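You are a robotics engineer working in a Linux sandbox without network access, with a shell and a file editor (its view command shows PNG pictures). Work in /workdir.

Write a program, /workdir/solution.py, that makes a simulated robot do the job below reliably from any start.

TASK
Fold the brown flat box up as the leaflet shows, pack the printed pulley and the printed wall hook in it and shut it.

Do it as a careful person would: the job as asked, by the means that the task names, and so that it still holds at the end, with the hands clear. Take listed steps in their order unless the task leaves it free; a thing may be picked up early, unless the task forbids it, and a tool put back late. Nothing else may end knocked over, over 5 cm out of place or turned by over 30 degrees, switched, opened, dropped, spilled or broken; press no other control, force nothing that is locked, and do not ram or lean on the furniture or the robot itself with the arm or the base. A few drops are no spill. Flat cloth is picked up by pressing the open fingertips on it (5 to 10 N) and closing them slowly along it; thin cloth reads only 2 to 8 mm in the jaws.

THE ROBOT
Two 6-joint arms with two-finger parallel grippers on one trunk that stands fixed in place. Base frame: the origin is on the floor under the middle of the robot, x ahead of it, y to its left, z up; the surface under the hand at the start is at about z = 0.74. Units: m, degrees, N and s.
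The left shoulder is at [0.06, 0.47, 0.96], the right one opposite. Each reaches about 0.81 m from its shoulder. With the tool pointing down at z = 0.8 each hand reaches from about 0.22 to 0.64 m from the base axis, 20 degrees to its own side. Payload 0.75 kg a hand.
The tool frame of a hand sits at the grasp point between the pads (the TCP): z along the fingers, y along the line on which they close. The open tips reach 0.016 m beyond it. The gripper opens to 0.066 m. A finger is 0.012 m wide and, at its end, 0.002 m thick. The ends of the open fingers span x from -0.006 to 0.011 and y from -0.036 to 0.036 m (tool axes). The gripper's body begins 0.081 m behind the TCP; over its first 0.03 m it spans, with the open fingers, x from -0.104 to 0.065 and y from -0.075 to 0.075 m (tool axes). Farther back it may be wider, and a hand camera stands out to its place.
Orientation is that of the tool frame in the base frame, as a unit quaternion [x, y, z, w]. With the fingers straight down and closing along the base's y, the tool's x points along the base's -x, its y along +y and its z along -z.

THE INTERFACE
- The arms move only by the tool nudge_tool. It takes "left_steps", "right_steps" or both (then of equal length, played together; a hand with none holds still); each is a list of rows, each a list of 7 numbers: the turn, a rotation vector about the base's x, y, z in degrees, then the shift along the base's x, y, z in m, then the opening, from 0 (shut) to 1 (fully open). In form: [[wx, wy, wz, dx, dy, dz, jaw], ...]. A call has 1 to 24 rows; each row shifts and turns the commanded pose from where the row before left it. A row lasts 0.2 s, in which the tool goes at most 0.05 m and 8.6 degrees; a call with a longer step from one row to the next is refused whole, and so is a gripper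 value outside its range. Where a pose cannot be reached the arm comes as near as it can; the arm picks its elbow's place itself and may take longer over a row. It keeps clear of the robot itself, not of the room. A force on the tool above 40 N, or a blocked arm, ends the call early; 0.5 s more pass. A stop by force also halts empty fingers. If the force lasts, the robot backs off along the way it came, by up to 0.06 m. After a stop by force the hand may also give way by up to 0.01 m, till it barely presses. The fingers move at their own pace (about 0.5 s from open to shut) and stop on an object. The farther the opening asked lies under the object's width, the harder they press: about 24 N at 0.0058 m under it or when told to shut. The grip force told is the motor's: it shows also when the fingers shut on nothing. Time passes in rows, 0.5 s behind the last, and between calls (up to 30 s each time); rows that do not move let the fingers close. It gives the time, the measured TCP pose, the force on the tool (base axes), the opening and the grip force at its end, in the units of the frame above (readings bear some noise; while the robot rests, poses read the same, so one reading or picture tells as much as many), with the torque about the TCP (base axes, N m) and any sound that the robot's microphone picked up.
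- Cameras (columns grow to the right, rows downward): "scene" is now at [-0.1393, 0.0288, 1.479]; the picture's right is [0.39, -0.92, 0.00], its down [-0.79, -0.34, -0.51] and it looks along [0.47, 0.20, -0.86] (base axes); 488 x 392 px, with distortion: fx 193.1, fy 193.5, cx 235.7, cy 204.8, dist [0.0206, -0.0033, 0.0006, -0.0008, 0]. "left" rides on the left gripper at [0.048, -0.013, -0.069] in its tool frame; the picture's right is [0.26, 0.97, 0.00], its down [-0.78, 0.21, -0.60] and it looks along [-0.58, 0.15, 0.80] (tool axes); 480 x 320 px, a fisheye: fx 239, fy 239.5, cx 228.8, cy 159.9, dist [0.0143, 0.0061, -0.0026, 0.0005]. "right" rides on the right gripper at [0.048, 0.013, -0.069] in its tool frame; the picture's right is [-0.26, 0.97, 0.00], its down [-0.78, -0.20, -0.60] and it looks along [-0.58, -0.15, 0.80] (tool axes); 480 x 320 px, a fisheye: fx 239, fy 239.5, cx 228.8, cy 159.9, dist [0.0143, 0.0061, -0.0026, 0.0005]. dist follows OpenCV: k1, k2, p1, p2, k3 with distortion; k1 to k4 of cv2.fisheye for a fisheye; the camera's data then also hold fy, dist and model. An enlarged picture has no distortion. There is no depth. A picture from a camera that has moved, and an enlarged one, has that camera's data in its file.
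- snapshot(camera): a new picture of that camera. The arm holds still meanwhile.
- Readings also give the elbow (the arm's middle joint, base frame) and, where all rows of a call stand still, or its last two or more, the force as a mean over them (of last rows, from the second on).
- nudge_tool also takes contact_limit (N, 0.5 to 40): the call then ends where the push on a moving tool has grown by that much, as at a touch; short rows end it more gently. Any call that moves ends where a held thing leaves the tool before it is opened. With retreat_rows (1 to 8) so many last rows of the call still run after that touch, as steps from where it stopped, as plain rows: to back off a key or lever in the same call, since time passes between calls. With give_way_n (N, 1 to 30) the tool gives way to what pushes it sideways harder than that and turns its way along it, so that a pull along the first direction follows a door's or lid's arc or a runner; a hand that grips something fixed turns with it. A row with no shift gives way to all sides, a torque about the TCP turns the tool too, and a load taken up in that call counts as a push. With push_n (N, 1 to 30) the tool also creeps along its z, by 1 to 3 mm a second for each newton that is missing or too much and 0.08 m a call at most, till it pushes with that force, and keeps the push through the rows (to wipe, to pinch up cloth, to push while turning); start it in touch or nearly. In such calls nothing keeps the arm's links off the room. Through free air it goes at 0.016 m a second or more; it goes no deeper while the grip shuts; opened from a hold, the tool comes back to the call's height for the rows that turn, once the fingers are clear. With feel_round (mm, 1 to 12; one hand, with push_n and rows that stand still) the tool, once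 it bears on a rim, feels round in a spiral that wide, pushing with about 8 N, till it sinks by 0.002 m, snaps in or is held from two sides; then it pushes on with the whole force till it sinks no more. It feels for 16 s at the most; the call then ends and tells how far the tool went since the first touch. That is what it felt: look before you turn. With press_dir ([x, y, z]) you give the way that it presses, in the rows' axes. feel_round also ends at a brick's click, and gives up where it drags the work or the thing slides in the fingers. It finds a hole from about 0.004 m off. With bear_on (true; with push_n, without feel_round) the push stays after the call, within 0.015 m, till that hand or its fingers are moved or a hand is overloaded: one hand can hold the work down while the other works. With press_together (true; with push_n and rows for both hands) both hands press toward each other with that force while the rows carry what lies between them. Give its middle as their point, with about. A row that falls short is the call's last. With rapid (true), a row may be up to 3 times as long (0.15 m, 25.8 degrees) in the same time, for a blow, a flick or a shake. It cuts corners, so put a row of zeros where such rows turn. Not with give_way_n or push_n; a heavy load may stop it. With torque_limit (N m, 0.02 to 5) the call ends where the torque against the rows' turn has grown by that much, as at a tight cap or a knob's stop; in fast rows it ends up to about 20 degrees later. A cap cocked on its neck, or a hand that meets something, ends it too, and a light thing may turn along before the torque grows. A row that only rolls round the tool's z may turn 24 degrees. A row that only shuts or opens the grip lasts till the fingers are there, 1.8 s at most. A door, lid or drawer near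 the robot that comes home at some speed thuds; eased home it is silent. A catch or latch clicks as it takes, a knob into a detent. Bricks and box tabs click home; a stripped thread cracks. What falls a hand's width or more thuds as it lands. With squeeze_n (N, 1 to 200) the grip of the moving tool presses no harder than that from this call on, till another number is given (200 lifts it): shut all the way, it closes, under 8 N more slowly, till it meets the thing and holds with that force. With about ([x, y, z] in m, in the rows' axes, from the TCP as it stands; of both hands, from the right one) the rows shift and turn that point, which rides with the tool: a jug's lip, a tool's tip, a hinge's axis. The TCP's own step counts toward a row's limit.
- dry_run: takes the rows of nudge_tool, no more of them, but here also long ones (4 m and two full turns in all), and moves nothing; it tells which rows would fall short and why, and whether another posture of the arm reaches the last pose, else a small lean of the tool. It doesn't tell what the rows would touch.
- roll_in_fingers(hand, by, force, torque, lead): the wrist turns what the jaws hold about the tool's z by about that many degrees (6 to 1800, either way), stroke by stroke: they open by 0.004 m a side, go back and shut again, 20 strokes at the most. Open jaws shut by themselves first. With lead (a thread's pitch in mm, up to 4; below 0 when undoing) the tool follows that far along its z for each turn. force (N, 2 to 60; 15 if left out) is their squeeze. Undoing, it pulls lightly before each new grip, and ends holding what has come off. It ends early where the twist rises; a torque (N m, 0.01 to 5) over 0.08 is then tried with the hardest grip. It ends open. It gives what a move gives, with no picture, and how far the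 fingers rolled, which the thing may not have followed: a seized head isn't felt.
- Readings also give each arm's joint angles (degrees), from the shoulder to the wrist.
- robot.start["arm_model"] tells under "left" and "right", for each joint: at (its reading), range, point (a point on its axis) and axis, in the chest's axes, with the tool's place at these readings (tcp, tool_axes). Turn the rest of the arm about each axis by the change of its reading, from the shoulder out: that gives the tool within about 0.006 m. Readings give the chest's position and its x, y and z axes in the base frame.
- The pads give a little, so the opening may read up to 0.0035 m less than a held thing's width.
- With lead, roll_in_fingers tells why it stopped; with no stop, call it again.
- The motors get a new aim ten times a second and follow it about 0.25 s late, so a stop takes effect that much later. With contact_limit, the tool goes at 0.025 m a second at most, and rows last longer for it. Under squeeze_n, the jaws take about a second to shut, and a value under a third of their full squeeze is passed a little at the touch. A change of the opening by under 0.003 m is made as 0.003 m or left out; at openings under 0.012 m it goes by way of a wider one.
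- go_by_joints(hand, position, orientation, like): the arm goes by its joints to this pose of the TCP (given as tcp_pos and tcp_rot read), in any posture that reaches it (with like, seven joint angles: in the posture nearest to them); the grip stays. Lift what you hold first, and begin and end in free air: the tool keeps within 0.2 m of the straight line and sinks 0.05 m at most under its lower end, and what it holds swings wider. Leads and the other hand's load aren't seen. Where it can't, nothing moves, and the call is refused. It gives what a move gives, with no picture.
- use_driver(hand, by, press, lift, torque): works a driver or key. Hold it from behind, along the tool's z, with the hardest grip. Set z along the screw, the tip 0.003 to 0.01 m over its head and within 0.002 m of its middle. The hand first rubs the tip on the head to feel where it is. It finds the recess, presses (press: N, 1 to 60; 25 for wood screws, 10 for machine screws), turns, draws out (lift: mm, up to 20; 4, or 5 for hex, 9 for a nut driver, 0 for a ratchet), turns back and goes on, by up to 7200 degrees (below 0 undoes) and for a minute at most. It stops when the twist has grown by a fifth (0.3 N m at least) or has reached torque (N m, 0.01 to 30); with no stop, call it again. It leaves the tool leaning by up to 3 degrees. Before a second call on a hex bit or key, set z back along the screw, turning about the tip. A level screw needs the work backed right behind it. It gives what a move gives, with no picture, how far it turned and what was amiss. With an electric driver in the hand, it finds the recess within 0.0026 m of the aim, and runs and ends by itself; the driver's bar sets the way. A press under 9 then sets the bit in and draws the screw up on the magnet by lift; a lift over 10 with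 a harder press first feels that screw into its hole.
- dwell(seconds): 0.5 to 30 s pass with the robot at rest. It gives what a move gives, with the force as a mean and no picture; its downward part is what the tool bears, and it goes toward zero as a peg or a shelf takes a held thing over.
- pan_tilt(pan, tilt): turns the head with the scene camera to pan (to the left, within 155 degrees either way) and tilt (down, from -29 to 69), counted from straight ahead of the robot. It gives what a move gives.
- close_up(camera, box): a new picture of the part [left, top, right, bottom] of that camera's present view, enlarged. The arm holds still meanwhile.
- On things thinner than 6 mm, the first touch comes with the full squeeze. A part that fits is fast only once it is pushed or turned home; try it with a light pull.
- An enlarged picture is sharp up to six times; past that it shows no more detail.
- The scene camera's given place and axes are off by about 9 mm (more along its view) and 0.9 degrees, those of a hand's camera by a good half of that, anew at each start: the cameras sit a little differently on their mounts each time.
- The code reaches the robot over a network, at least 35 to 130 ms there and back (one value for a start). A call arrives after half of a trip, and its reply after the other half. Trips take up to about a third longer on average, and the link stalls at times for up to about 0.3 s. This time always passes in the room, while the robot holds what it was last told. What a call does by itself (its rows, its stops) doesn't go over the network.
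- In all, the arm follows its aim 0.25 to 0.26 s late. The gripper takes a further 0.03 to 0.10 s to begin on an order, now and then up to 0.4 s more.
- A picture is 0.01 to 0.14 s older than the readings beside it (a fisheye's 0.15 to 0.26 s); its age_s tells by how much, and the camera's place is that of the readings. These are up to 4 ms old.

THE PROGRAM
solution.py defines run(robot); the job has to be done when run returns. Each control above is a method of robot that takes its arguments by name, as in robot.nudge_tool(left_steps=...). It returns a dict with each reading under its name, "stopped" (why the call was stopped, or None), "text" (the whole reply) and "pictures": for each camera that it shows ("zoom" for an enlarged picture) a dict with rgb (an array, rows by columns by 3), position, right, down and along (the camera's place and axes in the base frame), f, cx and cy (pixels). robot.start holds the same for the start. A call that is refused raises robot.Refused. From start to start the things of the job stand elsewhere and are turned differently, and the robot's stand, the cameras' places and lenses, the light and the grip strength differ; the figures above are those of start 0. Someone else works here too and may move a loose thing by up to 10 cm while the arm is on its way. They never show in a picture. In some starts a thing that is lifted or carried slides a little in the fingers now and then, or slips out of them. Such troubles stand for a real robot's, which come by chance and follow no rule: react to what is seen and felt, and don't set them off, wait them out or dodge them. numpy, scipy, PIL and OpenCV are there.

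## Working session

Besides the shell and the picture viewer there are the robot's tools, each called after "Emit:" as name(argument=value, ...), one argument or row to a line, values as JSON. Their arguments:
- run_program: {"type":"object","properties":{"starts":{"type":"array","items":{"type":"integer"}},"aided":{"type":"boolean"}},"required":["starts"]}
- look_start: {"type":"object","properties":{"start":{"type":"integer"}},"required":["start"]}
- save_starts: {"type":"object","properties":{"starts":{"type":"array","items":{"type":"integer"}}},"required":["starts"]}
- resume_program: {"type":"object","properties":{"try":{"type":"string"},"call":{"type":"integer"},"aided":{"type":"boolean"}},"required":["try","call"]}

Start 0 reads:
clock: 0.0
left_tcp_pos: [0.3073, 0.7355, 1.0071]
left_tcp_rot: [-0.001, 1.0, -0.012, -0.012]
left_force: [0.4, 0.6, 0.2]
left_wrist_torque: [0.0, 0.06, 0.02]
left_finger_gap: 0.0661
left_grasp_force: 0.1
left_joint angles: [-47.0, 2.8, 0.0, 96.8, 0.0, 82.4, -47.0]
left_elbow: [0.11, 0.524, 1.2571]
right_tcp_pos: [0.3349, -0.1138, 1.0269]
right_tcp_rot: [0.0, 1.0, -0.004, -0.003]
right_force: [0.4, 0.6, 0.1]
right_wrist_torque: [-0.02, 0.02, 0.01]
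right_finger_gap: 0.0661
right_grasp_force: 0.1
right_joint angles: [52.3, 18.6, 0.0, 71.1, 0.0, 91.0, 52.3]
right_elbow: [0.153, -0.3499, 1.225]
chest position: [-0.0, -0.0001, 0.9599]
chest axes: [[1.0, 0.0, 0.0], [0.0, 1.0, 0.0], [0.0, 0.0, 1.0]]
head pan, tilt: [23.1, 59.6]
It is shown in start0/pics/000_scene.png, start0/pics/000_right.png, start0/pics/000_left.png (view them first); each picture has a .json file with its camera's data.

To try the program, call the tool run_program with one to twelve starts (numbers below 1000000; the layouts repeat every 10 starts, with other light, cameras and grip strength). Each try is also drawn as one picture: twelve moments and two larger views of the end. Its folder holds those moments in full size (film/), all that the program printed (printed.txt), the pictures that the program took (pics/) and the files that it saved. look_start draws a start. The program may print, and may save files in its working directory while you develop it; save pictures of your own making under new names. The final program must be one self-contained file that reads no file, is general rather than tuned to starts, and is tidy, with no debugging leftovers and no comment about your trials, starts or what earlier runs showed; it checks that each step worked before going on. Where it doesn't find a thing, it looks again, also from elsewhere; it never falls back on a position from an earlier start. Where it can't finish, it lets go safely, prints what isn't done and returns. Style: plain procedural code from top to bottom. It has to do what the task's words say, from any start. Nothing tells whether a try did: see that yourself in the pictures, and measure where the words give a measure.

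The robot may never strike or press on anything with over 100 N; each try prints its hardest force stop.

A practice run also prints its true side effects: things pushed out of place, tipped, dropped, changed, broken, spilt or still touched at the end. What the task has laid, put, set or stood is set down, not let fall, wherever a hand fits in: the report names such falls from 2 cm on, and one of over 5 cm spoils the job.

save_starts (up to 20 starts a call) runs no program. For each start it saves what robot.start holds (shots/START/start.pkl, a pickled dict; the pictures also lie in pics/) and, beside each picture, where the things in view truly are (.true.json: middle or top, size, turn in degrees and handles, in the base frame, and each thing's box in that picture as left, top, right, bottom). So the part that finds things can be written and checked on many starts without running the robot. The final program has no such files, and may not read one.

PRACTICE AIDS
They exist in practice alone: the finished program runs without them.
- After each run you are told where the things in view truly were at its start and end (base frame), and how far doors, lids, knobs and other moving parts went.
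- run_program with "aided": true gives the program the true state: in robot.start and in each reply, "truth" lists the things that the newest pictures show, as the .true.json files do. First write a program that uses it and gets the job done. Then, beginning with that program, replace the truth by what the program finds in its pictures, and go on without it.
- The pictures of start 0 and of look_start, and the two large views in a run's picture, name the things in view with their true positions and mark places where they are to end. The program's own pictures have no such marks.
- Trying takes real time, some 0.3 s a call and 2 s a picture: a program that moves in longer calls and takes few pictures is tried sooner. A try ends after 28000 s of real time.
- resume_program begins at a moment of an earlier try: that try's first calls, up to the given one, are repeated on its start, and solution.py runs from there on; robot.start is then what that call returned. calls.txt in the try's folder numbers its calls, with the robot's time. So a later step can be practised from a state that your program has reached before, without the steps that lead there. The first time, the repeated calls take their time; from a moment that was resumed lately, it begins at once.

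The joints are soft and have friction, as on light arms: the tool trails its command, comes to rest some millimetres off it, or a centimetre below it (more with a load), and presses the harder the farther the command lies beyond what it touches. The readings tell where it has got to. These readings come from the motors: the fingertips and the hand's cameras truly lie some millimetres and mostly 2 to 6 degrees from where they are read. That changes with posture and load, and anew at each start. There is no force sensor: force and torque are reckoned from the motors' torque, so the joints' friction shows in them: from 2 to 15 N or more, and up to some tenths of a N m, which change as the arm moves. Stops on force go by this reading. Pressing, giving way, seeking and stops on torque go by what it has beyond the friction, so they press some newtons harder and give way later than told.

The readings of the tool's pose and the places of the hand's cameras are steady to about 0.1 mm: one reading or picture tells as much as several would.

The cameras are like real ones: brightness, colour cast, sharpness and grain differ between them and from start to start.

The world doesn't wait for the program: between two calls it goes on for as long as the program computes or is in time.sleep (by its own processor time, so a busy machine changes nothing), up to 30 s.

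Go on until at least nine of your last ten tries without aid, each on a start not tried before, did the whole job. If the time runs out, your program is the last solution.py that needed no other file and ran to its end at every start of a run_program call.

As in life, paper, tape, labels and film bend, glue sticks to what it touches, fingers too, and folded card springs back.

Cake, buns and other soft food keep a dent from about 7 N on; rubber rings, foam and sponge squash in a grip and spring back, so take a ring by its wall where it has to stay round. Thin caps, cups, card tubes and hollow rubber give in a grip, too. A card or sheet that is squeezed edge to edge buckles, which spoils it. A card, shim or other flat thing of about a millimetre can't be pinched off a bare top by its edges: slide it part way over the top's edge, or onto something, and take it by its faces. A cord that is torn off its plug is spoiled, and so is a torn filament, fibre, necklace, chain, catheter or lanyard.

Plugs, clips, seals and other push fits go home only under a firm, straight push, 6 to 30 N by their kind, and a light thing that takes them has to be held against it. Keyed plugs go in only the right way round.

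```bash
cd /workdir; ls -laR . | head -50; cat start0/pics/*.json; nproc; free -g; python3 -V
```

```text
.:
total 16
drwxr-xr-x  4 agent agent 4096 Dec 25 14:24 .
drwxr-xr-x 22 root  root  4096 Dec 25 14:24 ..
drwxr-xr-x  2 agent agent 4096 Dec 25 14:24 pics
drwxr-xr-x  3 agent agent 4096 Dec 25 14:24 start0

./pics:
total 8
drwxr-xr-x 2 agent agent 4096 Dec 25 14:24 .
drwxr-xr-x 4 agent agent 4096 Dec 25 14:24 ..

./start0:
total 12
drwxr-xr-x 3 agent agent 4096 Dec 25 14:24 .
drwxr-xr-x 4 agent agent 4096 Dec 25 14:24 ..
drwxr-xr-x 2 agent agent 4096 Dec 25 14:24 pics

./start0/pics:
total 744
drwxr-xr-x 2 agent agent   4096 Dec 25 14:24 .
drwxr-xr-x 3 agent agent   4096 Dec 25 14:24 ..
-rw-r--r-- 1 agent agent    273 Jan  1  1970 000_left.json
-rw-r--r-- 1 agent agent 192431 Jan  1  1970 000_left.png
-rw-r--r-- 1 agent agent    275 Jan  1  1970 000_right.json
-rw-r--r-- 1 agent agent 239234 Jan  1  1970 000_right.png
-rw-r--r-- 1 agent agent    274 Jan  1  1970 000_scene.json
-rw-r--r-- 1 agent agent 306437 Jan  1  1970 000_scene.png
{"position": [0.2613, 0.725, 1.0781], "right": [-0.2594, 0.9656, -0.018], "down": [0.7891, 0.2226, 0.5725], "along": [0.5569, 0.1344, -0.8197], "f": 239.0, "cx": 228.8, "cy": 159.9, "fy": 239.5, "dist": [0.0143, 0.0061, -0.0026, 0.0005], "model": "fisheye", "age_s": 0.194}{"position": [0.2877, -0.1001, 1.0965], "right": [0.2546, 0.967, -0.0109], "down": [0.7806, -0.1988, 0.5927], "along": [0.5709, -0.1595, -0.8055], "f": 239.0, "cx": 228.8, "cy": 159.9, "fy": 239.5, "dist": [0.0143, 0.0061, -0.0026, 0.0005], "model": "fisheye", "age_s": 0.18}{"position": [-0.1393, 0.0288, 1.479], "right": [0.392, -0.92, 0.0], "down": [-0.7936, -0.3381, -0.5058], "along": [0.4654, 0.1983, -0.8626], "f": 193.1, "cx": 235.7, "cy": 204.8, "fy": 193.5, "dist":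 [0.0206, -0.0033, 0.0006, -0.0008, 0], "model": "radial", "age_s": 0.029}2
               total        used        free      shared  buff/cache   available
Mem:               3           0           3           0           0           3
Swap:              0           0           0
Python 3.13.15
```

View /workdir/start0/pics/000_scene.png

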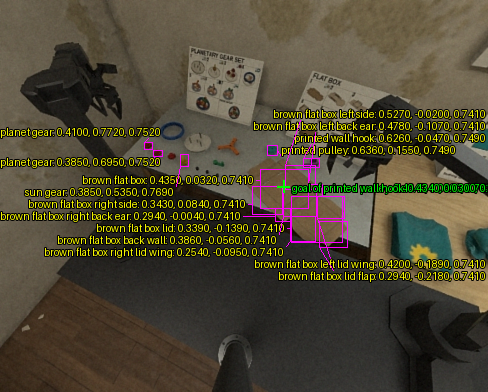

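View /workdir/start0/pics/000_right.png

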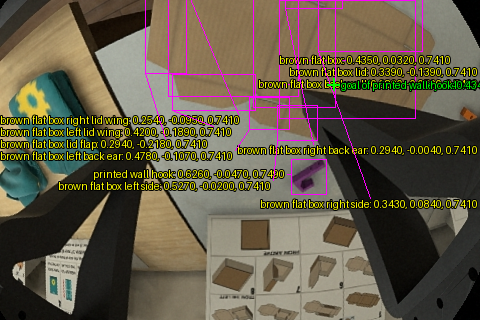

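View /workdir/start0/pics/000_left.png

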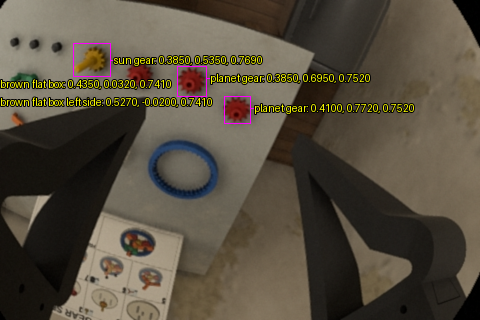

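Emit:
save_starts(
  starts=[0,1,2,3,4,5,6,7,8,9],
)

```text
shots/0: start.pkl, pics/000_scene.true.json, pics/000_right.true.json, pics/000_left.true.json
shots/1: start.pkl, pics/000_scene.true.json, pics/000_right.true.json, pics/000_left.true.json
shots/2: start.pkl, pics/000_scene.true.json, pics/000_right.true.json, pics/000_left.true.json
shots/3: start.pkl, pics/000_scene.true.json, pics/000_right.true.json, pics/000_left.true.json
shots/4: start.pkl, pics/000_scene.true.json, pics/000_right.true.json, pics/000_left.true.json
shots/5: start.pkl, pics/000_scene.true.json, pics/000_right.true.json, pics/000_left.true.json
shots/6: start.pkl, pics/000_scene.true.json, pics/000_right.true.json, pics/000_left.true.json
shots/7: start.pkl, pics/000_scene.true.json, pics/000_right.true.json, pics/000_left.true.json
shots/8: start.pkl, pics/000_scene.true.json, pics/000_right.true.json, pics/000_left.true.json
shots/9: start.pkl, pics/000_scene.true.json, pics/000_right.true.json, pics/000_left.true.json
```

```bash
cd /workdir; ls -R shots | head -40; cat shots/0/pics/*scene.true.json
```

```text
shots:
0
1
2
3
4
5
6
7
8
9

shots/0:
pics
start.pkl

shots/0/pics:
000_left.json
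000_left.png
000_left.true.json
000_right.json
000_right.png
000_right.true.json
000_scene.json
000_scene.png
000_scene.true.json

shots/1:
pics
start.pkl

shots/1/pics:
000_left.json
000_left.png
000_left.true.json
000_right.json
000_right.png
000_right.true.json
000_scene.json
000_scene.png
{"time_s": 0.0, "things": [{"name": "brown flat box", "centre": [0.435, 0.032, 0.741], "size": [0.163, 0.153, 0.003], "yaw": 151.0, "tilt": 0, "foot_top_z": [0.74, 0.743], "box": [260, 169, 308, 208]}, {"name": "printed pulley", "centre": [0.636, 0.155, 0.749], "size": [0.05, 0.05, 0.019], "yaw": 121.0, "tilt": 0, "foot_top_z": [0.74, 0.759], "box": [267, 145, 277, 155]}, {"name": "brown flat box inside", "top": [0.434, 0.03, 0.743], "size": [0.136, 0.116], "yaw": 151.0}, {"name": "printed wall hook", "centre": [0.626, -0.047, 0.749], "size": [0.072, 0.036, 0.019], "yaw": -62.0, "tilt": 0, "foot_top_z": [0.74, 0.759], "box": [303, 158, 319, 167]}, {"name": "planet gear", "centre": [0.385, 0.695, 0.752], "size": [0.04, 0.04, 0.024], "yaw": 101.0, "tilt": 0, "foot_top_z": [0.74, 0.764], "box": [153, 150, 162, 156]}, {"name": "planet gear", "centre": [0.41, 0.772, 0.752], "size": [0.04, 0.04, 0.024], "yaw": 112.0, "tilt": 0, "foot_top_z": [0.74, 0.764], "box": [144, 142, 152, 149]}, {"name": "brown flat box lid", "centre": [0.339, -0.139, 0.741], "moves": "turns", "axis": [-0.87, 0.49, 0.0], "pivot": [0.374, -0.077, 0.741], "now": -0.0, "shut_open": [90.0, 0.0], "box": [291, 196, 342, 242]}, {"name": "brown flat box back wall", "centre": [0.386, -0.056, 0.741], "moves": "turns", "axis": [-0.87, 0.49, 0.0], "pivot": [0.397, -0.035, 0.741], "now": -0.0, "shut_open": [90.0, 0.0], "box": [283, 189, 316, 216]}, {"name": "brown flat box right lid wing", "centre": [0.254, -0.095, 0.741], "handles":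 [[0.237, -0.098, 0.741]], "moves": "turns", "axis": [0.49, 0.87, 0.0], "pivot": [0.272, -0.102, 0.741], "now": 0.0, "shut_open": [90.0, 0.0], "box": [290, 216, 315, 241]}, {"name": "brown flat box left lid wing", "centre": [0.42, -0.189, 0.741], "handles": [[0.427, -0.205, 0.741]], "moves": "turns", "axis": [-0.49, -0.87, 0.0], "pivot": [0.406, -0.177, 0.741], "now": 0.0, "shut_open": [90.0, 0.0], "box": [317, 196, 344, 218]}, {"name": "brown flat box lid flap", "centre": [0.294, -0.218, 0.741], "handles": [[0.288, -0.229, 0.741]], "moves": "turns", "axis": [-0.87, 0.49, 0.0], "pivot": [0.304, -0.201, 0.741], "now": 0.0, "shut_open": [90.0, 0.0], "box": [319, 221, 347, 247]}, {"name": "brown flat box right back ear", "centre": [0.294, -0.004, 0.741], "handles": [[0.288, -0.024, 0.741]], "moves": "turns", "axis": [-0.87, 0.49, 0.0], "pivot": [0.306, 0.02, 0.741], "now": 0.0, "shut_open": [90.0, 0.0], "box": [275, 208, 290, 221]}, {"name": "brown flat box left back ear", "centre": [0.478, -0.107, 0.741], "handles": [[0.459, -0.12, 0.741]], "moves": "turns", "axis": [-0.87, 0.49, 0.0], "pivot": [0.492, -0.084, 0.741], "now": 0.0, "shut_open": [90.0, 0.0], "box": [308, 184, 322, 196]}, {"name": "sun gear", "centre": [0.385, 0.535, 0.769], "size": [0.041, 0.041, 0.058], "yaw": -83.0, "tilt": 0, "foot_top_z": [0.74, 0.798], "box": [180, 154, 188, 166]}, {"name": "brown flat box right side", "centre": [0.343, 0.084, 0.741], "moves": "turns", "axis": [0.49, 0.87, 0.0], "pivot": [0.364, 0.072, 0.741], "now": -0.0, "shut_open": [90.0, 0.0], "box": [252, 186, 282, 214]}, {"name": "brown flat box left side", "centre": [0.527, -0.02, 0.741], "moves": "turns", "axis": [-0.49, -0.87, 0.0], "pivot": [0.506, -0.008, 0.741], "now": -0.0, "shut_open": [90.0, 0.0], "box": [285, 165, 315, 189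]}]}
```

```bash
cd /workdir; python3 -c "
import pickle,json
s=pickle.load(open('shots/0/start.pkl','rb'))
for k,v in s.items():
    if k=='pictures':
        for c,p in v.items(): print(c,{a:(b if a!='rgb' else b.shape) for a,b in p.items()})
    else: print(k,':',v)
for i in range(10):
    seen={}
    for c in ['scene','right','left']:
        for t in json.load(open(f'shots/{i}/pics/000_{c}.true.json'))['things']:
            seen[t['name']]=t
    s=pickle.load(open(f'shots/{i}/start.pkl','rb'))
    print(i, s['left_tcp_pos'], s['right_tcp_pos'], s['chest position'] if 'chest position' in s else '')
    for n in ['brown flat box','printed pulley','printed wall hook','brown flat box inside']:
        t=seen.get(n); 
        if t: print('   ',n,t.get('centre',t.get('top')),t['size'],t['yaw'])
    print('   ',[n for n in seen])
"

```

```text
stopped : None
text : clock: 0.0
left_tcp_pos: [0.3073, 0.7355, 1.0071]
left_tcp_rot: [-0.001, 1.0, -0.012, -0.012]
left_force: [0.4, 0.6, 0.2]
left_wrist_torque: [0.0, 0.06, 0.02]
left_finger_gap: 0.0661
left_grasp_force: 0.1
left_joint angles: [-47.0, 2.8, 0.0, 96.8, 0.0, 82.4, -47.0]
left_elbow: [0.11, 0.524, 1.2571]
right_tcp_pos: [0.3349, -0.1138, 1.0269]
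right_tcp_rot: [0.0, 1.0, -0.004, -0.003]
right_force: [0.4, 0.6, 0.1]
right_wrist_torque: [-0.02, 0.02, 0.01]
right_finger_gap: 0.0661
right_grasp_force: 0.1
right_joint angles: [52.3, 18.6, 0.0, 71.1, 0.0, 91.0, 52.3]
right_elbow: [0.153, -0.3499, 1.225]
chest position: [-0.0, -0.0001, 0.9599]
chest axes: [[1.0, 0.0, 0.0], [0.0, 1.0, 0.0], [0.0, 0.0, 1.0]]
head pan, tilt: [23.1, 59.6]
clock : 0.0
left_tcp_pos : [0.3073, 0.7355, 1.0071]
left_tcp_rot : [-0.001, 1.0, -0.012, -0.012]
left_force : [0.4, 0.6, 0.2]
left_wrist_torque : [0.0, 0.06, 0.02]
left_finger_gap : 0.0661
left_grasp_force : 0.1
left_joint angles : [-47.0, 2.8, 0.0, 96.8, 0.0, 82.4, -47.0]
left_elbow : [0.11, 0.524, 1.2571]
right_tcp_pos : [0.3349, -0.1138, 1.0269]
right_tcp_rot : [0.0, 1.0, -0.004, -0.003]
right_force : [0.4, 0.6, 0.1]
right_wrist_torque : [-0.02, 0.02, 0.01]
right_finger_gap : 0.0661
right_grasp_force : 0.1
right_joint angles : [52.3, 18.6, 0.0, 71.1, 0.0, 91.0, 52.3]
right_elbow : [0.153, -0.3499, 1.225]
chest position : [-0.0, -0.0001, 0.9599]
chest axes : [[1.0, 0.0, 0.0], [0.0, 1.0, 0.0], [0.0, 0.0, 1.0]]
head pan, tilt : [23.1, 59.6]
scene {'position': array([-0.1393,  0.0288,  1.479 ]), 'right': array([ 0.392, -0.92 ,  0.   ]), 'down': array([-0.7936, -0.3381, -0.5058]), 'along': array([ 0.4654,  0.1983, -0.8626]), 'f': 193.1, 'cx': 235.7, 'cy': 204.8, 'fy': 193.5, 'dist': array([ 0.0206, -0.0033,  0.0006, -0.0008,  0.    ]), 'model': 'radial', 'age_s': 0.029, 'rgb': (392, 488, 3)}
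right {'position': array([ 0.2877, -0.1001,  1.0965]), 'right': array([ 0.2546,  0.967 , -0.0109]), 'down': array([ 0.7806, -0.1988,  0.5927]), 'along': array([ 0.5709, -0.1595, -0.8055]), 'f': 239.0, 'cx': 228.8, 'cy': 159.9, 'fy': 239.5, 'dist': array([ 0.0143,  0.0061, -0.0026,  0.0005]), 'model': 'fisheye', 'age_s': 0.18, 'rgb': (320, 480, 3)}
left {'position': array([0.2613, 0.725 , 1.0781]), 'right': array([-0.2594,  0.9656, -0.018 ]), 'down': array([0.7891, 0.2226, 0.5725]), 'along': array([ 0.5569,  0.1344, -0.8197]), 'f': 239.0, 'cx': 228.8, 'cy': 159.9, 'fy': 239.5, 'dist': array([ 0.0143,  0.0061, -0.0026,  0.0005]), 'model': 'fisheye', 'age_s': 0.194, 'rgb': (320, 480, 3)}
arm_model : {'left': {'at': [-47.04, 2.77, 0.0, 96.84, -0.02, 82.39, -46.96], 'range': [[-175.0, 175.0], [-104.0, 70.0], [0.0, 0.0], [2.0, 178.0], [-175.0, 175.0], [-105.0, 126.0], [-175.0, 175.0]], 'point': [[0.06, 0.47, -0.048], [0.06, 0.47, 0.0], [0.06, 0.47, 0.0], [0.1104, 0.5241, 0.2968], [0.2448, 0.6685, 0.2634], [0.312, 0.7406, 0.2467], [0.3095, 0.738, 0.142]], 'axis': [[0.0, 0.0, -1.0], [-0.7319, 0.6814, 0.0], [0.0, 0.0, 0.0], [-0.7319, 0.6814, 0.0], [-0.6719, -0.7216, 0.1669], [-0.7318, 0.6815, 0.0003], [0.024, 0.0253, 0.9994]], 'slides': [False, False, False, False, False, False, False], 'tcp': [0.3073, 0.7356, 0.0471], 'tool_axes': [[-0.9997, -0.0019, 0.0233], [-0.0024, 0.9997, -0.0252], [-0.0232, -0.0253, -0.9994]]}, 'right': {'at': [52.34, 18.59, 0.0, 71.14, 0.01, 90.97, 52.27], 'range': [[-175.0, 175.0], [-104.0, 70.0], [0.0, 0.0], [2.0, 178.0], [-175.0, 175.0], [-105.0, 126.0], [-175.0, 175.0]], 'point': [[0.06, -0.47, -0.0481], [0.06, -0.47, 0.0], [0.06, -0.47, 0.0], [0.1529, -0.3496, 0.2654], [0.2751, -0.1913, 0.2663], [0.3362, -0.1121, 0.2668], [0.3354, -0.1131, 0.162]], 'axis':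 [[0.0, 0.0, 1.0], [-0.7917, 0.6109, 0.0], [0.0, 0.0, 0.0], [-0.7917, 0.6109, 0.0], [0.6109, 0.7917, 0.0047], [-0.7917, 0.6109, 0.0002], [-0.0076, -0.0095, -0.9999]], 'slides': [False, False, False, False, False, False, False], 'tcp': [0.3348, -0.114, 0.067], 'tool_axes': [[-1.0, -0.0005, 0.0068], [-0.0006, 1.0, -0.0095], [-0.0068, -0.0095, -0.9999]]}}
0 [0.3073, 0.7355, 1.0071] [0.3349, -0.1138, 1.0269] [-0.0, -0.0001, 0.9599]
    brown flat box [0.435, 0.032, 0.741] [0.163, 0.153, 0.003] 151.0
    printed pulley [0.636, 0.155, 0.749] [0.05, 0.05, 0.019] 121.0
    printed wall hook [0.626, -0.047, 0.749] [0.072, 0.036, 0.019] -62.0
    brown flat box inside [0.434, 0.03, 0.743] [0.136, 0.116] 151.0
    ['brown flat box', 'printed pulley', 'brown flat box inside', 'printed wall hook', 'planet gear', 'brown flat box lid', 'brown flat box back wall', 'brown flat box right lid wing', 'brown flat box left lid wing', 'brown flat box lid flap', 'brown flat box right back ear', 'brown flat box left back ear', 'sun gear', 'brown flat box right side', 'brown flat box left side']
1 [0.3158, 0.7259, 0.9789] [0.3376, -0.1061, 1.0284] [0.0001, -0.0002, 0.96]
    brown flat box [0.481, 0.074, 0.741] [0.163, 0.153, 0.003] 165.0
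    printed pulley [0.655, 0.1, 0.749] [0.05, 0.05, 0.019] 90.0
    printed wall hook [0.61, -0.205, 0.749] [0.072, 0.036, 0.019] -101.0
    brown flat box inside [0.481, 0.073, 0.743] [0.136, 0.116] 165.0
    ['brown flat box', 'printed pulley', 'brown flat box inside', 'printed wall hook', 'planet gear', 'brown flat box right lid wing', 'brown flat box lid', 'brown flat box right back ear', 'sun gear', 'brown flat box lid flap', 'brown flat box back wall', 'ring gear', 'brown flat box left lid wing', 'brown flat box right side', 'brown flat box left back ear']
2 [0.3404, 0.1004, 0.9939] [0.3581, -0.2161, 1.0563] [-0.0002, 0.0002, 0.9601]
    brown flat box [0.472, -0.099, 0.741] [0.163, 0.153, 0.003] -171.0
    printed pulley [0.596, 0.175, 0.749] [0.05, 0.05, 0.019] 124.0
    printed wall hook [0.665, -0.156, 0.749] [0.072, 0.036, 0.019] -58.0
    brown flat box inside [0.472, -0.101, 0.743] [0.136, 0.116] -171.0
    ['brown flat box', 'printed pulley', 'brown flat box inside', 'printed wall hook', 'brown flat box right front ear', 'brown flat box inner wall', 'brown flat box wall top', 'brown flat box front wall', 'brown flat box right back ear', 'brown flat box right side', 'brown flat box right lid wing', 'brown flat box back wall', 'brown flat box left front ear', 'pin cap', 'brown flat box lid', 'gear crank']
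3 [0.3302, 0.1297, 1.0428] [0.4002, -0.2732, 1.049] [-0.0001, 0.0002, 0.96]
    brown flat box [0.462, -0.088, 0.741] [0.163, 0.153, 0.003] 173.0
    printed pulley [0.556, 0.155, 0.749] [0.05, 0.05, 0.019] 78.0
    printed wall hook [0.621, -0.204, 0.749] [0.072, 0.036, 0.019] -94.0
    brown flat box inside [0.462, -0.089, 0.743] [0.136, 0.116] 173.0
    ['brown flat box', 'printed pulley', 'brown flat box inside', 'printed wall hook', 'brown flat box lid', 'brown flat box right lid wing', 'brown flat box right front ear', 'brown flat box back wall', 'brown flat box lid flap', 'brown flat box right back ear', 'brown flat box left lid wing', 'brown flat box inner wall', 'brown flat box wall top', 'brown flat box left back ear', 'brown flat box front wall', 'brown flat box right side']
4 [0.3215, 0.7216, 1.0201] [0.3285, -0.1324, 1.0141] [-0.0001, 0.0001, 0.96]
    brown flat box [0.482, 0.033, 0.741] [0.163, 0.153, 0.003] 169.0
    printed pulley [0.671, 0.122, 0.749] [0.05, 0.05, 0.019] 100.0
    printed wall hook [0.617, -0.157, 0.749] [0.072, 0.036, 0.019] -114.0
    brown flat box inside [0.482, 0.031, 0.743] [0.136, 0.116] 169.0
    ['brown flat box', 'printed pulley', 'brown flat box inside', 'printed wall hook', 'brown flat box right lid wing', 'planet gear', 'brown flat box right back ear', 'brown flat box lid', 'brown flat box back wall', 'brown flat box lid flap', 'sun gear', 'brown flat box right side', 'brown flat box left lid wing', 'ring gear', 'brown flat box left back ear']
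5 [0.4256, 0.7576, 0.9521] [0.3064, -0.7389, 1.061] [-0.0, 0.0, 0.9601]
    brown flat box [0.454, -0.07, 0.741] [0.163, 0.153, 0.003] 161.0
    printed pulley [0.663, 0.123, 0.749] [0.05, 0.05, 0.019] 110.0
    printed wall hook [0.657, -0.12, 0.749] [0.072, 0.036, 0.019] -115.0
    brown flat box inside [0.453, -0.071, 0.743] [0.136, 0.116] 161.0
    ['brown flat box', 'printed pulley', 'brown flat box inside', 'printed wall hook', 'planet gear', 'ring gear', 'sun gear', 'gear set base', 'pin cap', 'folded teal t-shirt', 'gear crank']
6 [0.3324, 0.7122, 1.0537] [0.3623, -0.2088, 1.0337] [-0.0, -0.0, 0.9598]
    brown flat box [0.434, 0.014, 0.741] [0.163, 0.153, 0.003] 170.0
    printed pulley [0.653, 0.134, 0.749] [0.05, 0.05, 0.019] 99.0
    printed wall hook [0.566, -0.216, 0.749] [0.072, 0.036, 0.019] -100.0
    brown flat box inside [0.434, 0.012, 0.743] [0.136, 0.116] 170.0
    ['brown flat box', 'printed pulley', 'brown flat box inside', 'printed wall hook', 'brown flat box lid', 'brown flat box lid flap', 'brown flat box right lid wing', 'planet gear', 'brown flat box left lid wing', 'brown flat box back wall', 'brown flat box right back ear', 'brown flat box left back ear', 'sun gear', 'brown flat box right side', 'ring gear']
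7 [0.3249, 0.1411, 1.0301] [0.3855, -0.1619, 0.9844] [-0.0001, 0.0001, 0.9599]
    brown flat box [0.483, 0.05, 0.742] [0.163, 0.153, 0.003] 164.0
    printed pulley [0.656, 0.1, 0.749] [0.05, 0.05, 0.019] 90.0
    printed wall hook [0.639, -0.081, 0.749] [0.072, 0.036, 0.019] -109.0
    brown flat box inside [0.483, 0.048, 0.743] [0.136, 0.116] 164.0
    ['brown flat box', 'printed pulley', 'brown flat box inside', 'printed wall hook', 'brown flat box lid', 'brown flat box lid flap', 'brown flat box right lid wing', 'brown flat box left lid wing', 'brown flat box back wall', 'brown flat box right back ear', 'brown flat box right side', 'brown flat box right front ear', 'brown flat box left back ear', 'brown flat box front wall', 'brown flat box wall top', 'pin cap']
8 [0.3711, 0.1923, 0.9903] [0.3295, -0.7124, 0.9948] [-0.0001, 0.0001, 0.96]
    brown flat box [0.479, 0.077, 0.741] [0.163, 0.153, 0.003] 162.0
    printed pulley [0.655, 0.1, 0.749] [0.05, 0.05, 0.019] 90.0
    printed wall hook [0.652, -0.205, 0.749] [0.072, 0.036, 0.019] -60.0
    brown flat box inside [0.479, 0.076, 0.743] [0.136, 0.116] 162.0
    ['brown flat box', 'printed pulley', 'brown flat box inside', 'printed wall hook', 'brown flat box right front ear', 'brown flat box right side', 'pin cap', 'brown flat box front wall', 'brown flat box wall top', 'brown flat box inner wall', 'folded teal t-shirt', 'gear crank', 'brown flat box right back ear', 'brown flat box back wall']
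9 [0.3372, 0.1092, 1.0438] [0.3081, -0.7363, 1.0465] [-0.0001, 0.0001, 0.96]
    brown flat box [0.421, -0.054, 0.741] [0.163, 0.153, 0.003] -165.0
    printed pulley [0.597, 0.15, 0.749] [0.05, 0.05, 0.019] 81.0
    printed wall hook [0.649, -0.184, 0.749] [0.072, 0.036, 0.019] -116.0
    brown flat box inside [0.422, -0.055, 0.743] [0.136, 0.116] -165.0
    ['brown flat box', 'printed pulley', 'brown flat box inside', 'printed wall hook', 'brown flat box inner wall', 'brown flat box wall top', 'brown flat box front wall', 'brown flat box right front ear', 'brown flat box left front ear', 'brown flat box right side', 'folded teal t-shirt', 'brown flat box left side', 'pin cap', 'gear crank', 'brown flat box back wall']
```

```bash
cd /workdir; python3 -c "
from PIL import Image
W=Image.new('RGB',(488*4,392*3))
for i in range(10):
    W.paste(Image.open(f'shots/{i}/pics/000_scene.png'),((i%4)*488,(i//4)*392))
W.save('/tmp/all.png')
"

```

```text
(no output)
```

View /tmp/all.png

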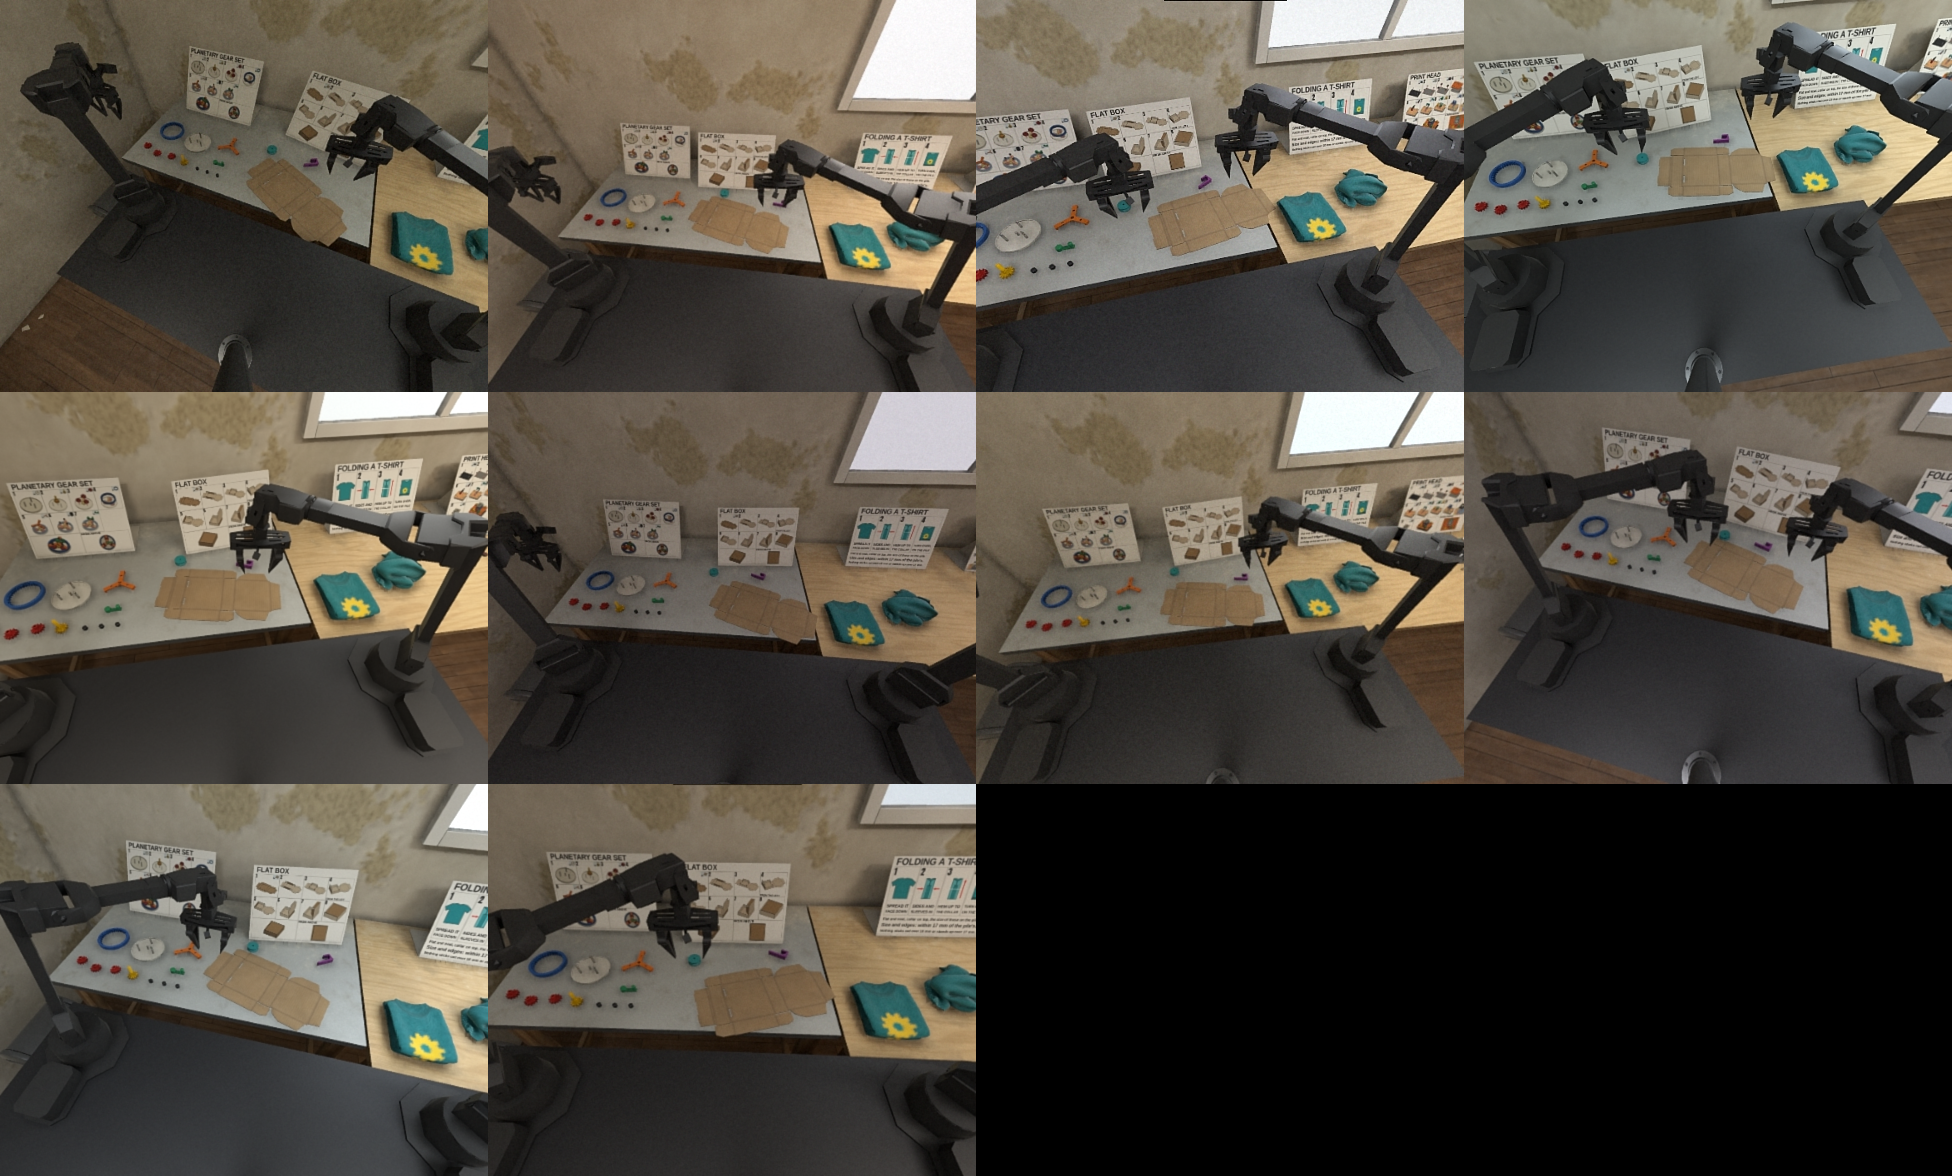

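```bash
cd /workdir; cat > solution.py <<'EOF'
import numpy as np
from PIL import Image
def run(robot):
    s=robot.start
    print(s['text'])
    print(s.get('truth'))
    r=robot.close_up(camera='scene', box=[222,108,318,180])
    print(r['text']); print({k:(v if k!='rgb' else v.shape) for k,v in r['pictures']['zoom'].items()})
    r=robot.close_up(camera='scene', box=[226,118,272,152])
    r=robot.close_up(camera='scene', box=[266,118,312,152])
    r=robot.close_up(camera='scene', box=[226,142,272,176])
    r=robot.close_up(camera='scene', box=[266,142,312,176])
    r=robot.close_up(camera='scene', box=[210,170,340,265])
    print(r.get('truth'))
EOF
```

```text
(no output)
```

Emit:
run_program(
  starts=[5],
  aided=true,
)

```text
start 5: the program ran to its end; ended at 0 s after 6 calls; force stops 0; side effects: none; picture: runs/002_start5/film.png
truly, at the start (base frame, m): brown flat box middle [0.454, -0.07, 0.741], turned 161.0 degrees; printed pulley middle [0.663, 0.123, 0.749], turned 110.0 degrees; brown flat box inside top [0.453, -0.071, 0.743], turned 161.0 degrees; printed wall hook middle [0.657, -0.12, 0.749], turned -115.0 degrees; planet gear middle [0.41, 0.772, 0.752], turned 112.0 degrees; planet gear middle [0.385, 0.695, 0.752], turned 101.0 degrees; ring gear middle [0.56, 0.715, 0.748], turned -90.0 degrees; sun gear middle [0.385, 0.535, 0.769], turned -83.0 degrees; gear set base middle [0.535, 0.54, 0.763], turned -90.0 degrees; pin cap middle [0.375, 0.455, 0.746], turned 90.0 degrees; folded teal t-shirt middle [0.392, -0.515, 0.771], turned -89.0 degrees; folded teal t-shirt middle [0.395, -0.511, 0.75], turned -91.0 degrees; pin cap middle [0.375, 0.4, 0.746], turned 90.0 degrees; gear crank middle [0.445, 0.372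, 0.754], turned -90.0 degrees
truly, at the end (base frame, m): brown flat box middle [0.454, -0.07, 0.741], turned 161.0 degrees; printed pulley middle [0.663, 0.123, 0.749], turned 110.0 degrees; brown flat box inside top [0.453, -0.071, 0.743], turned 161.0 degrees; printed wall hook middle [0.657, -0.12, 0.749], turned -115.0 degrees; planet gear middle [0.41, 0.772, 0.752], turned 112.0 degrees; planet gear middle [0.385, 0.695, 0.752], turned 101.0 degrees; ring gear middle [0.56, 0.715, 0.748], turned -90.0 degrees; sun gear middle [0.385, 0.535, 0.769], turned -83.0 degrees; gear set base middle [0.535, 0.54, 0.763], turned -90.0 degrees; pin cap middle [0.375, 0.455, 0.746], turned 90.0 degrees; folded teal t-shirt middle [0.392, -0.515, 0.771], turned -89.0 degrees; folded teal t-shirt middle [0.395, -0.511, 0.75], turned -91.0 degrees; pin cap middle [0.375, 0.4, 0.746], turned 90.0 degrees; gear crank middle [0.445, 0.372, 0.754], turned -90.0 degrees
'size': [0.016, 0.016, 0.013], 'yaw': 90.0, 'tilt': 0, 'foot_top_z': [0.74, 0.753]}, {'name': 'gear crank', 'centre': [0.445, 0.372, 0.754], 'size': [0.058, 0.022, 0.028], 'yaw': -90.0, 'tilt': 0, 'foot_top_z': [0.74, 0.768]}]
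5.10 times; it has an f, cx and cy of its own
{'position': array([-0.1215,  0.0081,  1.4931]), 'right': array([ 0.0935, -0.9956,  0.    ]), 'down': array([-0.7569, -0.0711, -0.6496]), 'along': array([ 0.6468,  0.0608, -0.7603]), 'f': 1009.9, 'cx': 69.6, 'cy': 503.7, 'age_s': 0.11, 'rgb': (392, 488, 3)}
[{'name': 'brown flat box', 'centre': [0.454, -0.07, 0.741], 'size': [0.163, 0.153, 0.003], 'yaw': 161.0, 'tilt': 0, 'foot_top_z': [0.74, 0.743]}, {'name': 'printed pulley', 'centre': [0.663, 0.123, 0.749], 'size': [0.05, 0.05, 0.019], 'yaw': 110.0, 'tilt': 0, 'foot_top_z': [0.74, 0.759]}, {'name': 'brown flat box inside', 'top': [0.453, -0.071, 0.743], 'size': [0.136, 0.116], 'yaw': 161.0}, {'name': 'printed wall hook', 'centre': [0.657, -0.12, 0.749], 'size': [0.072, 0.036, 0.019], 'yaw': -115.0, 'tilt': 0, 'foot_top_z': [0.74, 0.759]}, {'name': 'planet gear', 'centre': [0.41, 0.772, 0.752], 'size': [0.04, 0.04, 0.024], 'yaw': 112.0, 'tilt': 0, 'foot_top_z': [0.74, 0.764]}, {'name': 'planet gear', 'centre': [0.385, 0.695, 0.752], 'size': [0.04, 0.04, 0.024], 'yaw': 101.0, 'tilt': 0, 'foot_top_z': [0.74, 0.764]}, {'name': 'ring gear', 'centre': [0.56, 0.715, 0.748], 'size': [0.132, 0.132, 0.016], 'yaw': -90.0, 'tilt': 0, 'foot_top_z': [0.74, 0.756]}, {'name': 'sun gear', 'centre': [0.385, 0.535, 0.769], 'size': [0.041, 0.041, 0.058], 'yaw': -83.0, 'tilt': 0, 'foot_top_z': [0.74, 0.798]}, {'name': 'gear set base', 'centre': [0.535, 0.54, 0.763], 'size': [0.14, 0.14, 0.045], 'yaw': -90.0, 'tilt': 0, 'foot_top_z': [0.74, 0.785]}, {'name': 'pin cap', 'centre': [0.375, 0.455, 0.746], 'size': [0.016, 0.016, 0.013], 'yaw': 90.0, 'tilt': 0, 'foot_top_z': [0.74, 0.753]}, {'name': 'folded teal t-shirt', 'centre': [0.392, -0.515, 0.771], 'size': [0.189, 0.229, 0.021], 'yaw': -89.0,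 'tilt': 0, 'foot_top_z': [0.758, 0.783]}, {'name': 'folded teal t-shirt', 'centre': [0.395, -0.511, 0.75], 'size': [0.189, 0.229, 0.021], 'yaw': -91.0, 'tilt': 0, 'foot_top_z': [0.738, 0.762]}, {'name': 'pin cap', 'centre': [0.375, 0.4, 0.746], 'size': [0.016, 0.016, 0.013], 'yaw': 90.0, 'tilt': 0, 'foot_top_z': [0.74, 0.753]}, {'name': 'gear crank', 'centre': [0.445, 0.372, 0.754], 'size': [0.058, 0.022, 0.028], 'yaw': -90.0, 'tilt': 0, 'foot_top_z': [0.74, 0.768]}]
```

```bash
cd /workdir; ls -R runs/002_start5; python3 -c "
from PIL import Image
import glob
fs=sorted(glob.glob('runs/002_start5/pics/*zoom.png'))
print(fs)
W=Image.new('RGB',(488*3,392*2))
for i,f in enumerate(fs):
    W.paste(Image.open(f),((i%3)*488,(i//3)*392))
W.save('/tmp/all.png')
"
```

```text
runs/002_start5:
calls.txt
film
film.png
pics
printed.txt
solution.py

runs/002_start5/film:
00_0s.png
01_0s.png
02_0s.png
03_0s.png
04_0s.png
05_0s.png
06_0s.png
07_0s.png
08_0s.png
09_0s.png
10_0s.png
11_0s.png

runs/002_start5/pics:
000_left.json
000_left.png
000_right.json
000_right.png
000_scene.json
000_scene.png
001_zoom.json
001_zoom.png
002_zoom.json
002_zoom.png
003_zoom.json
003_zoom.png
004_zoom.json
004_zoom.png
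005_zoom.json
005_zoom.png
006_zoom.json
006_zoom.png
['runs/002_start5/pics/001_zoom.png', 'runs/002_start5/pics/002_zoom.png', 'runs/002_start5/pics/003_zoom.png', 'runs/002_start5/pics/004_zoom.png', 'runs/002_start5/pics/005_zoom.png', 'runs/002_start5/pics/006_zoom.png']
```

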